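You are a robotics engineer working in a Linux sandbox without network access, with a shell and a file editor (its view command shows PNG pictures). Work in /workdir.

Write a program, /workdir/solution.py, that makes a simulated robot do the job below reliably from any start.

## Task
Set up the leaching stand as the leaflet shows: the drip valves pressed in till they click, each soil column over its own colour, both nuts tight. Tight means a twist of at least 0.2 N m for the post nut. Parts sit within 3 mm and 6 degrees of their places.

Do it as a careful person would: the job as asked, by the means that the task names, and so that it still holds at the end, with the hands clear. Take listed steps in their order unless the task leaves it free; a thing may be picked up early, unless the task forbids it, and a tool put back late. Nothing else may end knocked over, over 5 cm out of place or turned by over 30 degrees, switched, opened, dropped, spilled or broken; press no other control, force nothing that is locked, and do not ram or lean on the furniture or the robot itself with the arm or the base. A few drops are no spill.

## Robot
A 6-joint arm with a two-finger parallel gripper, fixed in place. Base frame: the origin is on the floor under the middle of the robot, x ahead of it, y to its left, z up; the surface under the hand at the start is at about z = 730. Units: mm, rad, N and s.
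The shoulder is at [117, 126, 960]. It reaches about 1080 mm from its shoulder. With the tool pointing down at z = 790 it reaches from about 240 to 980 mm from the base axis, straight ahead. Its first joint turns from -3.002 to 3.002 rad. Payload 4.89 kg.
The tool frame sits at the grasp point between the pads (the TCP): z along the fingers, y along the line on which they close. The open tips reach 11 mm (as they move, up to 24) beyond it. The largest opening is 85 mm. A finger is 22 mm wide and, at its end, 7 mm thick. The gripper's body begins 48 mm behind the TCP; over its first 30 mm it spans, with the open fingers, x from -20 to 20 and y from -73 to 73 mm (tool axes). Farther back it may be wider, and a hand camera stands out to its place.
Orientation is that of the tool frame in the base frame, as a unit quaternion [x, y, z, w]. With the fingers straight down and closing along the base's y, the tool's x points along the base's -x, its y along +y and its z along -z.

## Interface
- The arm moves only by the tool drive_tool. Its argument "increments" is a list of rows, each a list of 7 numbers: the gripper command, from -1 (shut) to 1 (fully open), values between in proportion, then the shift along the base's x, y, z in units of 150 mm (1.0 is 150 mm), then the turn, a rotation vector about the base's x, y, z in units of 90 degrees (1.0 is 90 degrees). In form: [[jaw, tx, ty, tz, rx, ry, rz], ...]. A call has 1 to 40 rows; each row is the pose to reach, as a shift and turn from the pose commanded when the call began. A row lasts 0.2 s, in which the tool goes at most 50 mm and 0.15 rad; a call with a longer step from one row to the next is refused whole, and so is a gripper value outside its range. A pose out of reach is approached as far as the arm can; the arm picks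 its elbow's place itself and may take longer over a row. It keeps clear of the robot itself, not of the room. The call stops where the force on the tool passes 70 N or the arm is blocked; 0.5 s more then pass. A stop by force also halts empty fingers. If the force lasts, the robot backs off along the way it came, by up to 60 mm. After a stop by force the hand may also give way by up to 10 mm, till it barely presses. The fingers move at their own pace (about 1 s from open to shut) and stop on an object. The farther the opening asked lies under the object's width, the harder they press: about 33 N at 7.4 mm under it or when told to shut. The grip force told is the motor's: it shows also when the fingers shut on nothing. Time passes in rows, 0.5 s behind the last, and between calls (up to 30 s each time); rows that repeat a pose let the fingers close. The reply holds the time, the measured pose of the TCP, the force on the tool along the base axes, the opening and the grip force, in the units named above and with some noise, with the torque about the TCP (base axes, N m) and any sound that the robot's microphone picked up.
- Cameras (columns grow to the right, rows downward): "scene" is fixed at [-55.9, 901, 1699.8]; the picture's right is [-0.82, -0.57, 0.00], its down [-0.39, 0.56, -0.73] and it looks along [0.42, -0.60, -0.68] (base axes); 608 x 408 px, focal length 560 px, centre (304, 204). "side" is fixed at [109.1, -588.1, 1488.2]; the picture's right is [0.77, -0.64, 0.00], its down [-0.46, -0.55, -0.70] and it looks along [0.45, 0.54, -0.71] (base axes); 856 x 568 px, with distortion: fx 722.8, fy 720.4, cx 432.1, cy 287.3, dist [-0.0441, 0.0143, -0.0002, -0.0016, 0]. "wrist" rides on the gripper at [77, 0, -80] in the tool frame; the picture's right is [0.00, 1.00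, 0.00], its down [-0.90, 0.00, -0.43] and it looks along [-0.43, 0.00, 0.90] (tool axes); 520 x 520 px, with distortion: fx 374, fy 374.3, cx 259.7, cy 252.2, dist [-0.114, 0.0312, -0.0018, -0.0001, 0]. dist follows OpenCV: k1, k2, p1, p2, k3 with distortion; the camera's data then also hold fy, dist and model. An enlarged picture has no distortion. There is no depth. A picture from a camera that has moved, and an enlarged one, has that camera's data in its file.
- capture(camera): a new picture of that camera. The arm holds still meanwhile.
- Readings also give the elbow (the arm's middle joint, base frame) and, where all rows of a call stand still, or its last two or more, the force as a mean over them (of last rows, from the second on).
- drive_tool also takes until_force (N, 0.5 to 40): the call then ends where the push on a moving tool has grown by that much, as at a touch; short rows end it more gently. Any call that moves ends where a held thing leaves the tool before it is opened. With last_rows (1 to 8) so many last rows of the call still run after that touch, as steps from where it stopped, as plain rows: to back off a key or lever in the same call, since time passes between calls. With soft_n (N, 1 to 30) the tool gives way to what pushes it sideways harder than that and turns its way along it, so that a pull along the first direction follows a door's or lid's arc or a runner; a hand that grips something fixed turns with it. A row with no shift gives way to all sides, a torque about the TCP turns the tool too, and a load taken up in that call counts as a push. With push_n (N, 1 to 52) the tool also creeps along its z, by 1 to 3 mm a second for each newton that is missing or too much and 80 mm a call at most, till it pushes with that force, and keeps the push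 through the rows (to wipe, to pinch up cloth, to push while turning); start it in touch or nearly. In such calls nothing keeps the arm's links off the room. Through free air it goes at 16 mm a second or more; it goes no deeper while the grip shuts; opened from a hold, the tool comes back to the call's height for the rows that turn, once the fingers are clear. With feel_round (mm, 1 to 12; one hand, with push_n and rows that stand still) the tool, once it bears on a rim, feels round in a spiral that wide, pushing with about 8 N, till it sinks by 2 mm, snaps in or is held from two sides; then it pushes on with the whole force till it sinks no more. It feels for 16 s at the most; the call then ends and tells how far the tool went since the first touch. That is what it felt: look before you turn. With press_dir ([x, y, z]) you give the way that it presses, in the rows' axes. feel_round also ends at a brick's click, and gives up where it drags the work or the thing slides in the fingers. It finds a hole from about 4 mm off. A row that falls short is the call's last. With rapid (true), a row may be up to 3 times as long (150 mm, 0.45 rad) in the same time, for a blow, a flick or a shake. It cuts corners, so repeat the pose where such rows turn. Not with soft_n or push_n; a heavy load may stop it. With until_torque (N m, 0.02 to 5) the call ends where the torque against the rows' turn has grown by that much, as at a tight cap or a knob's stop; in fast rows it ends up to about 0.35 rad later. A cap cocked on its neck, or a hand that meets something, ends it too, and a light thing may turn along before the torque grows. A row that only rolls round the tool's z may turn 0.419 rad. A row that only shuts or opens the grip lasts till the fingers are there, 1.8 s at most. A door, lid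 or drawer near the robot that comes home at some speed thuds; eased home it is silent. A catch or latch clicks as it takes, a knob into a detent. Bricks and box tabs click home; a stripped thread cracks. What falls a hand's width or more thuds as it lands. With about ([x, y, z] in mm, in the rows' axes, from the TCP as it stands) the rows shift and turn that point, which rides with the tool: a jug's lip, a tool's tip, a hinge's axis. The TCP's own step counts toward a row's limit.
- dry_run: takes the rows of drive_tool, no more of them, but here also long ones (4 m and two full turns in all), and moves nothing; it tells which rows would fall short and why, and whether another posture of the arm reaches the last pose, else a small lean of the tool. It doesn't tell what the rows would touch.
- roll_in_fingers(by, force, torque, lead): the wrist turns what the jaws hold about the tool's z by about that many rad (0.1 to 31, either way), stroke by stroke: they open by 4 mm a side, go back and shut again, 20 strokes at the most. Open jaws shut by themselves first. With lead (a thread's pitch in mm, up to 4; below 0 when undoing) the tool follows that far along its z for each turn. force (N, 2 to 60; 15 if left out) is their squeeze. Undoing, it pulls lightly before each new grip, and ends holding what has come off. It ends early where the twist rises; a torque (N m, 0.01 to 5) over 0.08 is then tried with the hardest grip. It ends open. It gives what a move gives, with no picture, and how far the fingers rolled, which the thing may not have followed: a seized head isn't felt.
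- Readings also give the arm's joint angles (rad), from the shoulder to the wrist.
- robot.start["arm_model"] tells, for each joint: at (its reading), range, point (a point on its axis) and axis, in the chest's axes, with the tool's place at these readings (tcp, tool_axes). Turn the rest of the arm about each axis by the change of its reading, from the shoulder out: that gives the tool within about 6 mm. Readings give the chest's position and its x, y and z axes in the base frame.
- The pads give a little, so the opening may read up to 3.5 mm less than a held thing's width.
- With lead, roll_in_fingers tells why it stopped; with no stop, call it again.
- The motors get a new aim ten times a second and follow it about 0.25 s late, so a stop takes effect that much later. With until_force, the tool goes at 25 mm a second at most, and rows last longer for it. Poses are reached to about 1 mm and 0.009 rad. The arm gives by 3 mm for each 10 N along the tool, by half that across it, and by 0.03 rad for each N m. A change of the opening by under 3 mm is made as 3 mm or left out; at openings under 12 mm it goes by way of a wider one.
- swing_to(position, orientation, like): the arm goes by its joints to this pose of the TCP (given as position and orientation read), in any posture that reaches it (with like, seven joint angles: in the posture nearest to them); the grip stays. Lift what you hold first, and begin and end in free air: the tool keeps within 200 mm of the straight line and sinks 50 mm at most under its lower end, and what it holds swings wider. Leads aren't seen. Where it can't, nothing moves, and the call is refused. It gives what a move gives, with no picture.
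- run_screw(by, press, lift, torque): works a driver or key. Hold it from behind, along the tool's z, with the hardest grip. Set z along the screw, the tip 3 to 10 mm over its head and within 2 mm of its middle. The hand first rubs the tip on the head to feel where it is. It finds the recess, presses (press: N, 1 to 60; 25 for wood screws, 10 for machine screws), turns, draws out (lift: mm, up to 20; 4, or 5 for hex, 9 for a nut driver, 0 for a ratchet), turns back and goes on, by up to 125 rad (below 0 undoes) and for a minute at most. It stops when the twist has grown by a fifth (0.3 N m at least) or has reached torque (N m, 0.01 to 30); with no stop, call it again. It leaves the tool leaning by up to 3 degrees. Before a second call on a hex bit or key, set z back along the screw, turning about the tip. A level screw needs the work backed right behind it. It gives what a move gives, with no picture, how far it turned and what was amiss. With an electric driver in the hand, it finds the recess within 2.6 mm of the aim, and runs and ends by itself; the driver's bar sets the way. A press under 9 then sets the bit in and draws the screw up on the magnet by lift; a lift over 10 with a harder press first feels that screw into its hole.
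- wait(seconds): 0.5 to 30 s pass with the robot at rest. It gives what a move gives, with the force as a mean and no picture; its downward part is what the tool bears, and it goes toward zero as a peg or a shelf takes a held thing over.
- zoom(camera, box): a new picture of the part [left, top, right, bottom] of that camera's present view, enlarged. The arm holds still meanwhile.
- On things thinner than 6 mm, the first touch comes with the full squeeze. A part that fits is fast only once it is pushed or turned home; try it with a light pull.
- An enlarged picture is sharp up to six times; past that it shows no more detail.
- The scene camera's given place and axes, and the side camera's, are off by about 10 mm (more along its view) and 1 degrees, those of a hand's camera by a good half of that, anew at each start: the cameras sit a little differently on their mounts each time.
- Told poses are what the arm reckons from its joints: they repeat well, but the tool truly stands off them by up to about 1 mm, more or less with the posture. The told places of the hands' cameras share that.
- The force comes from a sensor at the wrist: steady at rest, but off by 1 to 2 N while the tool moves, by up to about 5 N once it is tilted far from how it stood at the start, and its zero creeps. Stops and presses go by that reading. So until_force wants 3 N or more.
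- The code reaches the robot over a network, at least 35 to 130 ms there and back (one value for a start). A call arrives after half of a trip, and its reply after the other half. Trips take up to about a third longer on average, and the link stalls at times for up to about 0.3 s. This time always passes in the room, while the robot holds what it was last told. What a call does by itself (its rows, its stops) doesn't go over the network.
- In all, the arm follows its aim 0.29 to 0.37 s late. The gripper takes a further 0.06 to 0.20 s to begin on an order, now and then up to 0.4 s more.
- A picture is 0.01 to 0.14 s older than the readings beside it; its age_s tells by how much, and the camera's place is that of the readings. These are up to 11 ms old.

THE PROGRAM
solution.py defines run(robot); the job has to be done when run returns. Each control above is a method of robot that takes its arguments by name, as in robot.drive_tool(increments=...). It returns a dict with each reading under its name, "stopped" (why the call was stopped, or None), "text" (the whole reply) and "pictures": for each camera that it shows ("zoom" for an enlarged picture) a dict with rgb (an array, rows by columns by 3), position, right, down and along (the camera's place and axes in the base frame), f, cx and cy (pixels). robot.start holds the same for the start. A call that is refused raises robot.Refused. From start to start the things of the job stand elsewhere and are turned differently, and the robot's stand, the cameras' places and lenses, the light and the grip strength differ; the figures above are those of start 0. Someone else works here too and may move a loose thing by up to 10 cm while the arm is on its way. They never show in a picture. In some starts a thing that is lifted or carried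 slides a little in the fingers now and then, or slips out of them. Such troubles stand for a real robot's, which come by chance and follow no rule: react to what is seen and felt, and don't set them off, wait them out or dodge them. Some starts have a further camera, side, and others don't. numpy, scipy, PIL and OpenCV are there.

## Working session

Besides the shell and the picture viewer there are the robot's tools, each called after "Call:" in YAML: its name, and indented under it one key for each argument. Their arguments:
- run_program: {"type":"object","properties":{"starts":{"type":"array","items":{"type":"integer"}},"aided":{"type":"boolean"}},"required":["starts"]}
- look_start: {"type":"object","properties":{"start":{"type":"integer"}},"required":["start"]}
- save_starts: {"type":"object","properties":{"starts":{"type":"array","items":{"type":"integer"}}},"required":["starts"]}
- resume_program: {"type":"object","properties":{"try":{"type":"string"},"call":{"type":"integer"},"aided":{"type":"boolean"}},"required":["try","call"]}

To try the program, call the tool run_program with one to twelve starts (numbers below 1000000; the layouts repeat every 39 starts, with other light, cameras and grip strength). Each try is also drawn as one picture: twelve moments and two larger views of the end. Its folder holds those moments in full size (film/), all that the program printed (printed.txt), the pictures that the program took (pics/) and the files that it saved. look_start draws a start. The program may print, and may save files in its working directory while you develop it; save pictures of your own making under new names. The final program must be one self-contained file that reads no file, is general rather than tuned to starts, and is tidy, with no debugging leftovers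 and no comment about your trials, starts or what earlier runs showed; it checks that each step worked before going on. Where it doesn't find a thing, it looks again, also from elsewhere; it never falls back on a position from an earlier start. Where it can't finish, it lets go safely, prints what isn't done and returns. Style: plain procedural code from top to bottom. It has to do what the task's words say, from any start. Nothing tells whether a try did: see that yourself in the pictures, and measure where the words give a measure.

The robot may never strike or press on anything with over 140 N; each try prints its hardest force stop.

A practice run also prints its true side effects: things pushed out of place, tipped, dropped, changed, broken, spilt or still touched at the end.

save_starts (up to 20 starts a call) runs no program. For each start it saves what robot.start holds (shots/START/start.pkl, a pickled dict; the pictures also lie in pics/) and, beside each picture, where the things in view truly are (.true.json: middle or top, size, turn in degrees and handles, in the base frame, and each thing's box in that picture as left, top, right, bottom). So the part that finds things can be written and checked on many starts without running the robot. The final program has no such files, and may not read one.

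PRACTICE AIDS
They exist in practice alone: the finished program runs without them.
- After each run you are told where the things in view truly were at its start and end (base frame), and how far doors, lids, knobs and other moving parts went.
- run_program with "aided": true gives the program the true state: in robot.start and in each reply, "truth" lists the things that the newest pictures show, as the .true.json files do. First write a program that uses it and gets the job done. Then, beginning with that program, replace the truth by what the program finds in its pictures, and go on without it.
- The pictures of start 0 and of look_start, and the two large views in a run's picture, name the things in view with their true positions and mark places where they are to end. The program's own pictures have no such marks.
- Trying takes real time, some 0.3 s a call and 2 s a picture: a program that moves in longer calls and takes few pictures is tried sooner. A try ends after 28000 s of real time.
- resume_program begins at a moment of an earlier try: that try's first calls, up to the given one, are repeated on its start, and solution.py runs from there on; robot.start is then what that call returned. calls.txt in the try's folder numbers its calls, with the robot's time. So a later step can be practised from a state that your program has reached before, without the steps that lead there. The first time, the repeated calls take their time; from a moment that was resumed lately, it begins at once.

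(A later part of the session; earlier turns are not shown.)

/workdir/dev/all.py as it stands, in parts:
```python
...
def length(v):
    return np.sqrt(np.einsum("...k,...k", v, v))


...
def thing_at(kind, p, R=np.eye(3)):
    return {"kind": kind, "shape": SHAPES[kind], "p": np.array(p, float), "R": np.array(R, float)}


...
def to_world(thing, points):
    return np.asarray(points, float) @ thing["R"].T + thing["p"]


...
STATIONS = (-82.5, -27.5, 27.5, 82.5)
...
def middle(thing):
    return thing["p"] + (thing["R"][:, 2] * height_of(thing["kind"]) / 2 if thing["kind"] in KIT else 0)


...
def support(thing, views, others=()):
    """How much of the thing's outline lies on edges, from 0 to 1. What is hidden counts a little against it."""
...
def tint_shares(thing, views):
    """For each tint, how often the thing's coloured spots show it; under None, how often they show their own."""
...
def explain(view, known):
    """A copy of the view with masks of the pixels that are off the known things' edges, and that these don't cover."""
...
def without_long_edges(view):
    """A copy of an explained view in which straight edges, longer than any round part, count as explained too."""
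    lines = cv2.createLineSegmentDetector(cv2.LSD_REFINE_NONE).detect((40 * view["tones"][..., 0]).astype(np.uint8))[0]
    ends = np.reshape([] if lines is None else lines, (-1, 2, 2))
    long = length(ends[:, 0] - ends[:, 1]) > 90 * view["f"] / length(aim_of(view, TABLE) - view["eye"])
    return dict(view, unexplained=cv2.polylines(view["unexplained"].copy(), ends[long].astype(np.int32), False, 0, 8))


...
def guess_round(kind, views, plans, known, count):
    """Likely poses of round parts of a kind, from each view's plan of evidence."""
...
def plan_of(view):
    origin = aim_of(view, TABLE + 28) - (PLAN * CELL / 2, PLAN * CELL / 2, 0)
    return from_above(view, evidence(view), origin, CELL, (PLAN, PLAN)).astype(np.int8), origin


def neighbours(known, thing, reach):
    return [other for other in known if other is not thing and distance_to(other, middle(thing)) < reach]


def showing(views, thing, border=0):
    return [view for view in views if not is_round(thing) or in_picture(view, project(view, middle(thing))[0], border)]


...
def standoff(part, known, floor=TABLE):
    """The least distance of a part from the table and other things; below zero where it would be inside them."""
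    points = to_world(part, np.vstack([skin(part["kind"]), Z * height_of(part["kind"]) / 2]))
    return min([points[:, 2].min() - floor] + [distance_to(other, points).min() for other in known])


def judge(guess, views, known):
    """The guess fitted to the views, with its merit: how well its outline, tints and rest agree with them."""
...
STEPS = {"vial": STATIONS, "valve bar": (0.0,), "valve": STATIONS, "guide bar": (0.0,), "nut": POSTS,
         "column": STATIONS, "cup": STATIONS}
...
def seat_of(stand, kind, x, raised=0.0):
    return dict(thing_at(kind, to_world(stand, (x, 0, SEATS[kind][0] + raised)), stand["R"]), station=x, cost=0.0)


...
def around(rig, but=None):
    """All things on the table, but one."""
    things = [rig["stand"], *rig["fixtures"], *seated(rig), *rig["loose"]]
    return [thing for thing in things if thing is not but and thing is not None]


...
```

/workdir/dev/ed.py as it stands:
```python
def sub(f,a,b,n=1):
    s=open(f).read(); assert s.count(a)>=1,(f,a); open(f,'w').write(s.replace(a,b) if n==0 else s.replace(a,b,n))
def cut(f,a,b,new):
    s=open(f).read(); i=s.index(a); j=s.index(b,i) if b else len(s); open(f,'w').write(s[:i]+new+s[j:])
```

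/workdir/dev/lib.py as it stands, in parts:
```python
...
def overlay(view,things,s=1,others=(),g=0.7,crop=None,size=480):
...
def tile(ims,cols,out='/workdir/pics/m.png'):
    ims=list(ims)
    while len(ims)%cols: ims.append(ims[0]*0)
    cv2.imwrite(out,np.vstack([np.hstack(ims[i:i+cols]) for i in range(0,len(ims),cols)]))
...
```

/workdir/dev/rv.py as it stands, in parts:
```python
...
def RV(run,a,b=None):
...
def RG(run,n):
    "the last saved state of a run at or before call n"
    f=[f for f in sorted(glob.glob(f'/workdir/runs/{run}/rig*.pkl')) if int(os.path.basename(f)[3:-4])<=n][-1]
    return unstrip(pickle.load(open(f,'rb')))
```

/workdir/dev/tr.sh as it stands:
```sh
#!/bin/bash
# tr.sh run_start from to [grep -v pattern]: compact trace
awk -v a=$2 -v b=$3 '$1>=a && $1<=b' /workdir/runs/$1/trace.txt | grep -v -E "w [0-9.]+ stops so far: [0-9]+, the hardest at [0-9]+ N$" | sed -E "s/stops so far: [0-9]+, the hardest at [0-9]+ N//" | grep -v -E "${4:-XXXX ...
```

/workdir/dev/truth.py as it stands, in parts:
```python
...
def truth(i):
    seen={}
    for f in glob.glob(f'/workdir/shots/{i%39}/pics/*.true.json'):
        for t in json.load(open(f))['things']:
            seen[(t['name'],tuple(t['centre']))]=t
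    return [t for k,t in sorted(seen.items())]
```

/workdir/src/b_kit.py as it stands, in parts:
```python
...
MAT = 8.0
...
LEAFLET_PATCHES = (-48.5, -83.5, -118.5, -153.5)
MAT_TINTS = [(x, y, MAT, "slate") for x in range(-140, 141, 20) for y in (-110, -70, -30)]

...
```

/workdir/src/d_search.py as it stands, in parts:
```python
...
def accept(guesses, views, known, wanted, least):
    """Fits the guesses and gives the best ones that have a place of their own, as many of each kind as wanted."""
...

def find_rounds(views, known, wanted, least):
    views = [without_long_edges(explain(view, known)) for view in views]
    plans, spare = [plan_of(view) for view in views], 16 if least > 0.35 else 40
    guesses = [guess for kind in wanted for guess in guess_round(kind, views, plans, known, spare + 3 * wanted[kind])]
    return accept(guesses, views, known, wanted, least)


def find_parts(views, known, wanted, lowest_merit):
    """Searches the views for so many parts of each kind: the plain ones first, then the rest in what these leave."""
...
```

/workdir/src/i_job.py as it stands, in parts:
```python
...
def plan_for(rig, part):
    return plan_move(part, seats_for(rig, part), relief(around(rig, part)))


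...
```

Call:
run_program:
  starts: [43,50,52,54,56,57,58,59,64]
  aided: true

```text
start 43: the program ran to its end; ended at 2250 s after 1377 calls; force stops 0; side effects: none; picture: runs/032_start43/film.png
truly, at the start (base frame, mm): leaching stand middle [548.0, 5.0, 807.0], turned -3.0 degrees; collecting vial middle [627.0, 138.0, 744.0], turned 4.0 degrees; collecting vial middle [503.0, 256.0, 765.0], turned -41.0 degrees; collecting vial middle [489.0, 138.0, 745.0], turned 178.0 degrees; collecting vial middle [703.0, 231.0, 765.0], turned 8.0 degrees; valve bar middle [550.0, 312.0, 751.0], turned 4.0 degrees; guide bar middle [545.0, 382.0, 750.0], turned 4.0 degrees; red soil column middle [708.0, -305.0, 772.0], turned -84.0 degrees; reservoir cup middle [609.0, -184.0, 758.0], turned -27.0 degrees; yellow soil column middle [504.0, -193.0, 779.0], turned -94.0 degrees; reservoir cup middle [427.0, -409.0, 758.0], turned 32.0 degrees; green soil column middle [430.0, -182.0, 779.0], turned 153.0 degrees; reservoir cup middle [548.0, -262.0, 758.0], turned -78.0 degrees; blue soil column middle [704.0, -383.0, 772.0], turned 139.0 degrees; reservoir cup middle [580.0, -387.0, 758.0], turned -90.0 degrees; drip valve middle [409.0, -319.0, 748.0], turned 95.0 degrees
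truly, at the end (base frame, mm): leaching stand middle [548.0, 5.0, 807.0], turned -3.0 degrees; collecting vial middle [465.0, 9.0, 766.0], turned 101.0 degrees; collecting vial middle [575.0, 5.0, 766.0], turned 7.0 degrees; collecting vial middle [631.0, 1.0, 766.0], turned 25.0 degrees; collecting vial middle [521.0, 7.0, 766.0], turned 55.0 degrees; valve bar middle [548.0, 5.0, 808.0], turned -3.0 degrees; guide bar middle [545.0, 382.0, 750.0], turned 4.0 degrees; red soil column middle [708.0, -305.0, 772.0], turned -84.0 degrees; reservoir cup middle [609.0, -184.0, 758.0], turned -27.0 degrees; yellow soil column middle [504.0, -193.0, 779.0], turned -94.0 degrees; reservoir cup middle [427.0, -409.0, 758.0], turned 32.0 degrees; green soil column middle [430.0, -182.0, 779.0], turned 153.0 degrees; reservoir cup middle [548.0, -262.0, 758.0], turned -78.0 degrees; blue soil column middle [704.0, -383.0, 772.0], turned 139.0 degrees; reservoir cup middle [580.0, -387.0, 758.0], turned -90.0 degrees; drip valve middle [520.0, 6.0, 819.0], turned -98.0 degrees
Stopped: a valve couldn't be found or fitted. Not fitted: valve, guide bar, nut, nut, column, column, column, column, cup, cup, cup, cup.
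calls 1377 sim 2250.4 real 2687 cpu 747 None

start 50: the program ran to its end; ended at 2846 s after 1252 calls; force stops 0; side effects: none; picture: runs/032_start50/film.png
truly, at the start (base frame, mm): leaching stand middle [622.0, 138.0, 807.0], turned 120.0 degrees; collecting vial middle [551.0, 297.0, 754.0], turned 0.0 degrees; collecting vial middle [621.0, 304.0, 745.0], turned 1.0 degrees; collecting vial middle [702.0, 365.0, 765.0], turned 92.0 degrees; collecting vial middle [738.0, 451.0, 765.0], turned -82.0 degrees; valve bar middle [633.0, 483.0, 751.0], turned 10.0 degrees; guide bar middle [621.0, 552.0, 750.0], turned 10.0 degrees; red soil column middle [773.0, -43.0, 779.0], turned 15.0 degrees; reservoir cup middle [510.0, -63.0, 758.0], turned 91.0 degrees; yellow soil column middle [708.0, -181.0, 779.0], turned -142.0 degrees; reservoir cup middle [810.0, -117.0, 750.0], turned 169.0 degrees; green soil column middle [561.0, -45.0, 779.0], turned -133.0 degrees; reservoir cup middle [517.0, -253.0, 758.0], turned 124.0 degrees; blue soil column middle [760.0, -123.0, 779.0], turned -90.0 degrees; reservoir cup middle [677.0, -301.0, 749.0], turned 159.0 degrees; drip valve middle [659.0, -79.0, 748.0], turned -73.0 degrees
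truly, at the end (base frame, mm): leaching stand middle [622.0, 138.0, 807.0], turned 120.0 degrees; collecting vial middle [663.0, 66.0, 766.0], turned 119.0 degrees; collecting vial middle [580.0, 209.0, 766.0], turned -114.0 degrees; collecting vial middle [635.0, 114.0, 766.0], turned 63.0 degrees; collecting vial middle [607.0, 162.0, 766.0], turned 69.0 degrees; valve bar middle [621.0, 138.0, 808.0], turned -60.0 degrees; guide bar middle [622.0, 138.0, 869.0], turned -60.0 degrees; red soil column middle [664.0, 67.0, 873.0], turned -5.0 degrees; reservoir cup middle [635.0, 114.0, 925.0], turned -108.0 degrees; yellow soil column middle [635.0, 114.0, 873.0], turned -161.0 degrees; reservoir cup middle [663.0, 66.0, 925.0], turned 149.0 degrees; green soil column middle [608.0, 161.0, 873.0], turned -152.0 degrees; reservoir cup middle [608.0, 161.0, 925.0], turned -76.0 degrees; blue soil column middle [580.0, 209.0, 873.0], turned -110.0 degrees; reservoir cup middle [580.0, 209.0, 925.0], turned -125.0 degrees; drip valve middle [663.0, 67.0, 819.0], turned -145.0 degrees
The stand is set up.
calls 1252 sim 2846.1 real 3469 cpu 475 None

start 52: the program ran to its end; ended at 2348 s after 1152 calls; force stops 0; side effects: none; picture: runs/032_start52/film.png
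truly, at the start (base frame, mm): leaching stand middle [616.0, -13.0, 807.0], turned 25.0 degrees; collecting vial middle [478.0, 145.0, 745.0], turned 178.0 degrees; collecting vial middle [513.0, 237.0, 765.0], turned -150.0 degrees; collecting vial middle [596.0, 186.0, 765.0], turned 180.0 degrees; collecting vial middle [657.0, 224.0, 765.0], turned 131.0 degrees; valve bar middle [592.0, 322.0, 751.0], turned -2.0 degrees; guide bar middle [595.0, 392.0, 750.0], turned -2.0 degrees; red soil column middle [625.0, -271.0, 779.0], turned 28.0 degrees; reservoir cup middle [489.0, -217.0, 758.0], turned -161.0 degrees; yellow soil column middle [514.0, -420.0, 779.0], turned 53.0 degrees; reservoir cup middle [730.0, -204.0, 758.0], turned 66.0 degrees; green soil column middle [458.0, -418.0, 779.0], turned 3.0 degrees; reservoir cup middle [610.0, -344.0, 758.0], turned 56.0 degrees; blue soil column middle [582.0, -483.0, 742.0], turned 28.0 degrees; reservoir cup middle [733.0, -315.0, 758.0], turned 128.0 degrees; drip valve middle [458.0, -289.0, 748.0], turned 157.0 degrees
truly, at the end (base frame, mm): leaching stand middle [615.0, -13.0, 807.0], turned 25.0 degrees; collecting vial middle [691.0, 22.0, 766.0], turned 67.0 degrees; collecting vial middle [590.0, -25.0, 766.0], turned -44.0 degrees; collecting vial middle [640.0, -1.0, 766.0], turned -105.0 degrees; collecting vial middle [541.0, -49.0, 766.0], turned 177.0 degrees; valve bar middle [615.0, -14.0, 808.0], turned 25.0 degrees; guide bar middle [615.0, -14.0, 870.0], turned -155.0 degrees; red soil column middle [541.0, -48.0, 873.0], turned -77.0 degrees; reservoir cup middle [541.0, -49.0, 925.0], turned -76.0 degrees; yellow soil column middle [591.0, -26.0, 873.0], turned 138.0 degrees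; reservoir cup middle [640.0, -2.0, 925.0], turned -50.0 degrees; green soil column middle [640.0, -2.0, 873.0], turned -90.0 degrees; reservoir cup middle [591.0, -25.0, 925.0], turned -49.0 degrees; blue soil column middle [690.0, 22.0, 873.0], turned -152.0 degrees; reservoir cup middle [691.0, 22.0, 925.0], turned -147.0 degrees; drip valve middle [590.0, -25.0, 819.0], turned -75.0 degrees
The stand is set up.
calls 1152 sim 2347.6 real 2827 cpu 274 None

start 54: the program ran to its end; ended at 2619 s after 1247 calls; force stops 2, the hardest at 70 N; side effects: none; picture: runs/032_start54/film.png
truly, at the start (base frame, mm): leaching stand middle [710.0, 72.0, 807.0], turned -159.0 degrees; collecting vial middle [709.0, 241.0, 745.0], turned 4.0 degrees; collecting vial middle [802.0, 260.0, 745.0], turned 4.0 degrees; collecting vial middle [828.0, 371.0, 765.0], turned -141.0 degrees; collecting vial middle [581.0, 332.0, 765.0], turned -75.0 degrees; valve bar middle [683.0, 419.0, 751.0], turned 9.0 degrees; guide bar middle [672.0, 489.0, 750.0], turned 9.0 degrees; red soil column middle [810.0, -228.0, 779.0], turned -90.0 degrees; reservoir cup middle [733.0, -223.0, 758.0], turned -64.0 degrees; yellow soil column middle [814.0, -89.0, 779.0], turned 22.0 degrees; reservoir cup middle [605.0, -185.0, 758.0], turned -70.0 degrees; green soil column middle [650.0, -260.0, 779.0], turned -147.0 degrees; reservoir cup middle [875.0, -353.0, 750.0], turned 117.0 degrees; blue soil column middle [741.0, -99.0, 779.0], turned -130.0 degrees; reservoir cup middle [706.0, -303.0, 758.0], turned -29.0 degrees; drip valve middle [594.0, -285.0, 748.0], turned -15.0 degrees
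truly, at the end (base frame, mm): leaching stand middle [710.0, 72.0, 807.0], turned -159.0 degrees; collecting vial middle [788.0, 102.0, 766.0], turned 11.0 degrees; collecting vial middle [634.0, 43.0, 766.0], turned -21.0 degrees; collecting vial middle [685.0, 62.0, 766.0], turned -142.0 degrees; collecting vial middle [736.0, 83.0, 766.0], turned -63.0 degrees; valve bar middle [710.0, 72.0, 808.0], turned 21.0 degrees; guide bar middle [710.0, 72.0, 869.0], turned 21.0 degrees; red soil column middle [787.0, 102.0, 873.0], turned 101.0 degrees; reservoir cup middle [736.0, 83.0, 925.0], turned -54.0 degrees; yellow soil column middle [736.0, 83.0, 873.0], turned 34.0 degrees; reservoir cup middle [787.0, 102.0, 925.0], turned 116.0 degrees; green soil column middle [685.0, 62.0, 873.0], turned 44.0 degrees; reservoir cup middle [633.0, 43.0, 925.0], turned 138.0 degrees; blue soil column middle [633.0, 42.0, 873.0], turned -120.0 degrees; reservoir cup middle [685.0, 62.0, 925.0], turned 156.0 degrees; drip valve middle [736.0, 82.0, 819.0], turned -151.0 degrees
The stand is set up.
calls 1247 sim 2618.6 real 3201 cpu 340 None

start 56: the program ran to its end; ended at 2805 s after 1241 calls; force stops 0; side effects: none; picture: runs/032_start56/film.png
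truly, at the start (base frame, mm): leaching stand middle [537.0, 1.0, 807.0], turned -104.0 degrees; collecting vial middle [535.0, 227.0, 765.0], turned -112.0 degrees; collecting vial middle [540.0, 279.0, 765.0], turned 115.0 degrees; collecting vial middle [693.0, 164.0, 745.0], turned -180.0 degrees; collecting vial middle [411.0, 228.0, 744.0], turned 91.0 degrees; valve bar middle [595.0, 337.0, 751.0], turned 1.0 degrees; guide bar middle [594.0, 407.0, 750.0], turned 1.0 degrees; red soil column middle [595.0, -402.0, 779.0], turned 7.0 degrees; reservoir cup middle [522.0, -245.0, 758.0], turned -42.0 degrees; yellow soil column middle [738.0, -183.0, 779.0], turned -36.0 degrees; reservoir cup middle [510.0, -366.0, 758.0], turned -89.0 degrees; green soil column middle [650.0, -234.0, 779.0], turned -130.0 degrees; reservoir cup middle [793.0, -310.0, 748.0], turned -89.0 degrees; blue soil column middle [732.0, -240.0, 779.0], turned -58.0 degrees; reservoir cup middle [469.0, -465.0, 748.0], turned -177.0 degrees; drip valve middle [656.0, -344.0, 748.0], turned -78.0 degrees
truly, at the end (base frame, mm): leaching stand middle [536.0, 1.0, 807.0], turned -104.0 degrees; collecting vial middle [530.0, -26.0, 766.0], turned 175.0 degrees; collecting vial middle [543.0, 28.0, 766.0], turned -1.0 degrees; collecting vial middle [516.0, -79.0, 766.0], turned -158.0 degrees; collecting vial middle [557.0, 81.0, 766.0], turned 148.0 degrees; valve bar middle [536.0, 1.0, 808.0], turned -104.0 degrees; guide bar middle [537.0, 2.0, 870.0], turned -104.0 degrees; red soil column middle [556.0, 82.0, 873.0], turned -73.0 degrees; reservoir cup middle [543.0, 27.0, 925.0], turned 64.0 degrees; yellow soil column middle [543.0, 28.0, 873.0], turned -120.0 degrees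; reservoir cup middle [556.0, 81.0, 925.0], turned -164.0 degrees; green soil column middle [530.0, -26.0, 873.0], turned 143.0 degrees; reservoir cup middle [530.0, -25.0, 925.0], turned -161.0 degrees; blue soil column middle [516.0, -79.0, 873.0], turned -142.0 degrees; reservoir cup middle [517.0, -79.0, 925.0], turned 148.0 degrees; drip valve middle [530.0, -25.0, 819.0], turned 67.0 degrees
The stand is set up.
calls 1241 sim 2805.1 real 3406 cpu 418 None

start 57: the program ran to its end; ended at 2907 s after 1301 calls; force stops 0; side effects: none; picture: runs/032_start57/film.png
truly, at the start (base frame, mm): leaching stand middle [625.0, 6.0, 807.0], turned 88.0 degrees; collecting vial middle [494.0, 127.0, 744.0], turned 106.0 degrees; collecting vial middle [651.0, 211.0, 765.0], turned -59.0 degrees; collecting vial middle [547.0, 280.0, 765.0], turned 120.0 degrees; collecting vial middle [745.0, 175.0, 745.0], turned 180.0 degrees; valve bar middle [654.0, 342.0, 751.0], turned 6.0 degrees; guide bar middle [647.0, 412.0, 750.0], turned 6.0 degrees; red soil column middle [694.0, -187.0, 779.0], turned 65.0 degrees; reservoir cup middle [637.0, -273.0, 758.0], turned 11.0 degrees; yellow soil column middle [803.0, -172.0, 772.0], turned 61.0 degrees; reservoir cup middle [710.0, -415.0, 758.0], turned 14.0 degrees; green soil column middle [569.0, -368.0, 779.0], turned -95.0 degrees; reservoir cup middle [707.0, -320.0, 758.0], turned -90.0 degrees; blue soil column middle [627.0, -378.0, 779.0], turned 126.0 degrees; reservoir cup middle [525.0, -381.0, 758.0], turned 177.0 degrees; drip valve middle [716.0, -246.0, 748.0], turned -127.0 degrees
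truly, at the end (base frame, mm): leaching stand middle [625.0, 6.0, 807.0], turned 88.0 degrees; collecting vial middle [621.0, -76.0, 766.0], turned 162.0 degrees; collecting vial middle [626.0, 33.0, 766.0], turned 89.0 degrees; collecting vial middle [624.0, -21.0, 766.0], turned -104.0 degrees; collecting vial middle [628.0, 88.0, 766.0], turned -2.0 degrees; valve bar middle [626.0, 6.0, 808.0], turned 88.0 degrees; guide bar middle [625.0, 7.0, 870.0], turned 88.0 degrees; red soil column middle [623.0, -76.0, 873.0], turned -68.0 degrees; reservoir cup middle [623.0, -77.0, 925.0], turned 59.0 degrees; yellow soil column middle [624.0, -21.0, 873.0], turned 109.0 degrees; reservoir cup middle [624.0, -22.0, 925.0], turned -94.0 degrees; green soil column middle [627.0, 34.0, 874.0], turned 133.0 degrees; reservoir cup middle [627.0, 33.0, 926.0], turned 138.0 degrees; blue soil column middle [628.0, 89.0, 873.0], turned -6.0 degrees; reservoir cup middle [628.0, 89.0, 925.0], turned -137.0 degrees; drip valve middle [629.0, 89.0, 819.0], turned -127.0 degrees
The stand is set up.
calls 1301 sim 2907.2 real 3572 cpu 459 None

start 58: the program ran to its end; ended at 2907 s after 1301 calls; force stops 0; side effects: none; picture: runs/032_start58/film.png
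truly, at the start (base frame, mm): leaching stand middle [654.0, 63.0, 807.0], turned 158.0 degrees; collecting vial middle [607.0, 325.0, 765.0], turned -168.0 degrees; collecting vial middle [779.0, 248.0, 744.0], turned 169.0 degrees; collecting vial middle [827.0, 357.0, 744.0], turned 104.0 degrees; collecting vial middle [731.0, 312.0, 765.0], turned 168.0 degrees; valve bar middle [647.0, 431.0, 751.0], turned -2.0 degrees; guide bar middle [650.0, 501.0, 750.0], turned -2.0 degrees; red soil column middle [595.0, -251.0, 779.0], turned 132.0 degrees; reservoir cup middle [844.0, -159.0, 748.0], turned -94.0 degrees; yellow soil column middle [809.0, -206.0, 772.0], turned -110.0 degrees; reservoir cup middle [670.0, -121.0, 758.0], turned 22.0 degrees; green soil column middle [736.0, -153.0, 779.0], turned -27.0 degrees; reservoir cup middle [655.0, -298.0, 758.0], turned -31.0 degrees; blue soil column middle [595.0, -87.0, 779.0], turned -112.0 degrees; reservoir cup middle [556.0, -312.0, 758.0], turned 86.0 degrees; drip valve middle [543.0, -71.0, 741.0], turned 137.0 degrees
truly, at the end (base frame, mm): leaching stand middle [654.0, 63.0, 807.0], turned 158.0 degrees; collecting vial middle [629.0, 74.0, 766.0], turned 49.0 degrees; collecting vial middle [730.0, 32.0, 766.0], turned 81.0 degrees; collecting vial middle [578.0, 94.0, 766.0], turned 173.0 degrees; collecting vial middle [679.0, 52.0, 766.0], turned 46.0 degrees; valve bar middle [654.0, 64.0, 808.0], turned 158.0 degrees; guide bar middle [654.0, 63.0, 869.0], turned 158.0 degrees; red soil column middle [730.0, 33.0, 873.0], turned 20.0 degrees; reservoir cup middle [578.0, 95.0, 925.0], turned -172.0 degrees; yellow soil column middle [679.0, 53.0, 873.0], turned -52.0 degrees;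 reservoir cup middle [629.0, 74.0, 925.0], turned -100.0 degrees; green soil column middle [629.0, 74.0, 873.0], turned -150.0 degrees; reservoir cup middle [679.0, 54.0, 925.0], turned 167.0 degrees; blue soil column middle [578.0, 95.0, 873.0], turned 135.0 degrees; reservoir cup middle [730.0, 32.0, 925.0], turned 144.0 degrees; drip valve middle [629.0, 74.0, 819.0], turned 42.0 degrees
The stand is set up.
calls 1301 sim 2907.0 real 3700 cpu 540 None

start 59: the program ran to its end; ended at 2515 s after 1167 calls; force stops 0; side effects: none; picture: runs/032_start59/film.png
truly, at the start (base frame, mm): leaching stand middle [535.0, 86.0, 807.0], turned 47.0 degrees; collecting vial middle [547.0, 290.0, 765.0], turned -123.0 degrees; collecting vial middle [613.0, 366.0, 765.0], turned 164.0 degrees; collecting vial middle [488.0, 236.0, 744.0], turned -1.0 degrees; collecting vial middle [701.0, 312.0, 765.0], turned 106.0 degrees; valve bar middle [554.0, 423.0, 751.0], turned 1.0 degrees; guide bar middle [552.0, 493.0, 750.0], turned 1.0 degrees; red soil column middle [708.0, -88.0, 772.0], turned 44.0 degrees; reservoir cup middle [458.0, -231.0, 758.0], turned -152.0 degrees; yellow soil column middle [544.0, -217.0, 779.0], turned -82.0 degrees; reservoir cup middle [611.0, -151.0, 758.0], turned -138.0 degrees; green soil column middle [674.0, -308.0, 779.0], turned 8.0 degrees; reservoir cup middle [412.0, -130.0, 758.0], turned -16.0 degrees; blue soil column middle [480.0, -101.0, 779.0], turned 108.0 degrees; reservoir cup middle [556.0, -291.0, 758.0], turned -164.0 degrees; drip valve middle [491.0, -373.0, 740.0], turned 71.0 degrees
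truly, at the end (base frame, mm): leaching stand middle [534.0, 86.0, 807.0], turned 47.0 degrees; collecting vial middle [591.0, 147.0, 766.0], turned 123.0 degrees; collecting vial middle [552.0, 106.0, 766.0], turned 80.0 degrees; collecting vial middle [477.0, 26.0, 766.0], turned -58.0 degrees; collecting vial middle [515.0, 67.0, 766.0], turned 43.0 degrees; valve bar middle [534.0, 87.0, 808.0], turned -133.0 degrees; guide bar middle [534.0, 86.0, 869.0], turned -133.0 degrees; red soil column middle [477.0, 26.0, 873.0], turned -50.0 degrees; reservoir cup middle [553.0, 106.0, 925.0], turned 134.0 degrees; yellow soil column middle [515.0, 66.0, 873.0], turned -155.0 degrees; reservoir cup middle [515.0, 67.0, 925.0], turned 52.0 degrees; green soil column middle [553.0, 107.0, 873.0], turned -66.0 degrees; reservoir cup middle [590.0, 147.0, 925.0], turned -19.0 degrees; blue soil column middle [590.0, 147.0, 873.0], turned -156.0 degrees; reservoir cup middle [477.0, 26.0, 925.0], turned 123.0 degrees; drip valve middle [553.0, 107.0, 819.0], turned 174.0 degrees
The stand is set up.
calls 1167 sim 2514.5 real 3045 cpu 335 None

start 64: the program ran to its end; ended at 2943 s after 1365 calls; force stops 0; side effects: none; picture: runs/032_start64/film.png
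truly, at the start (base frame, mm): leaching stand middle [629.0, 0.0, 807.0], turned 83.0 degrees; collecting vial middle [774.0, 168.0, 744.0], turned -178.0 degrees; collecting vial middle [602.0, 216.0, 765.0], turned -59.0 degrees; collecting vial middle [627.0, 357.0, 765.0], turned 106.0 degrees; collecting vial middle [702.0, 172.0, 744.0], turned -12.0 degrees; valve bar middle [518.0, 222.0, 744.0], turned 96.0 degrees; guide bar middle [656.0, 411.0, 750.0], turned -1.0 degrees; red soil column middle [787.0, -396.0, 779.0], turned -120.0 degrees; reservoir cup middle [691.0, -217.0, 758.0], turned 110.0 degrees; yellow soil column middle [579.0, -337.0, 779.0], turned -109.0 degrees; reservoir cup middle [508.0, -193.0, 758.0], turned 94.0 degrees; green soil column middle [598.0, -405.0, 779.0], turned 54.0 degrees; reservoir cup middle [567.0, -272.0, 758.0], turned -55.0 degrees; blue soil column middle [740.0, -479.0, 742.0], turned 180.0 degrees; reservoir cup middle [680.0, -387.0, 758.0], turned -90.0 degrees; drip valve middle [634.0, -329.0, 748.0], turned -25.0 degrees
truly, at the end (base frame, mm): leaching stand middle [629.0, 1.0, 807.0], turned 83.0 degrees; collecting vial middle [639.0, 83.0, 766.0], turned 67.0 degrees; collecting vial middle [625.0, -26.0, 766.0], turned 73.0 degrees; collecting vial middle [632.0, 28.0, 766.0], turned -111.0 degrees; collecting vial middle [618.0, -81.0, 766.0], turned 174.0 degrees; valve bar middle [630.0, 1.0, 808.0], turned 83.0 degrees; guide bar middle [629.0, 1.0, 870.0], turned 83.0 degrees; red soil column middle [620.0, -81.0, 873.0], turned -7.0 degrees; reservoir cup middle [640.0, 82.0, 925.0], turned -156.0 degrees; yellow soil column middle [626.0, -26.0, 873.0], turned 3.0 degrees; reservoir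 cup middle [620.0, -81.0, 925.0], turned 6.0 degrees; green soil column middle [633.0, 28.0, 873.0], turned -14.0 degrees; reservoir cup middle [634.0, 28.0, 925.0], turned -143.0 degrees; blue soil column middle [640.0, 82.0, 873.0], turned -162.0 degrees; reservoir cup middle [626.0, -26.0, 925.0], turned 3.0 degrees; drip valve middle [633.0, 28.0, 819.0], turned -42.0 degrees
The stand is set up.
calls 1365 sim 2943.4 real 3746 cpu 562 None
```

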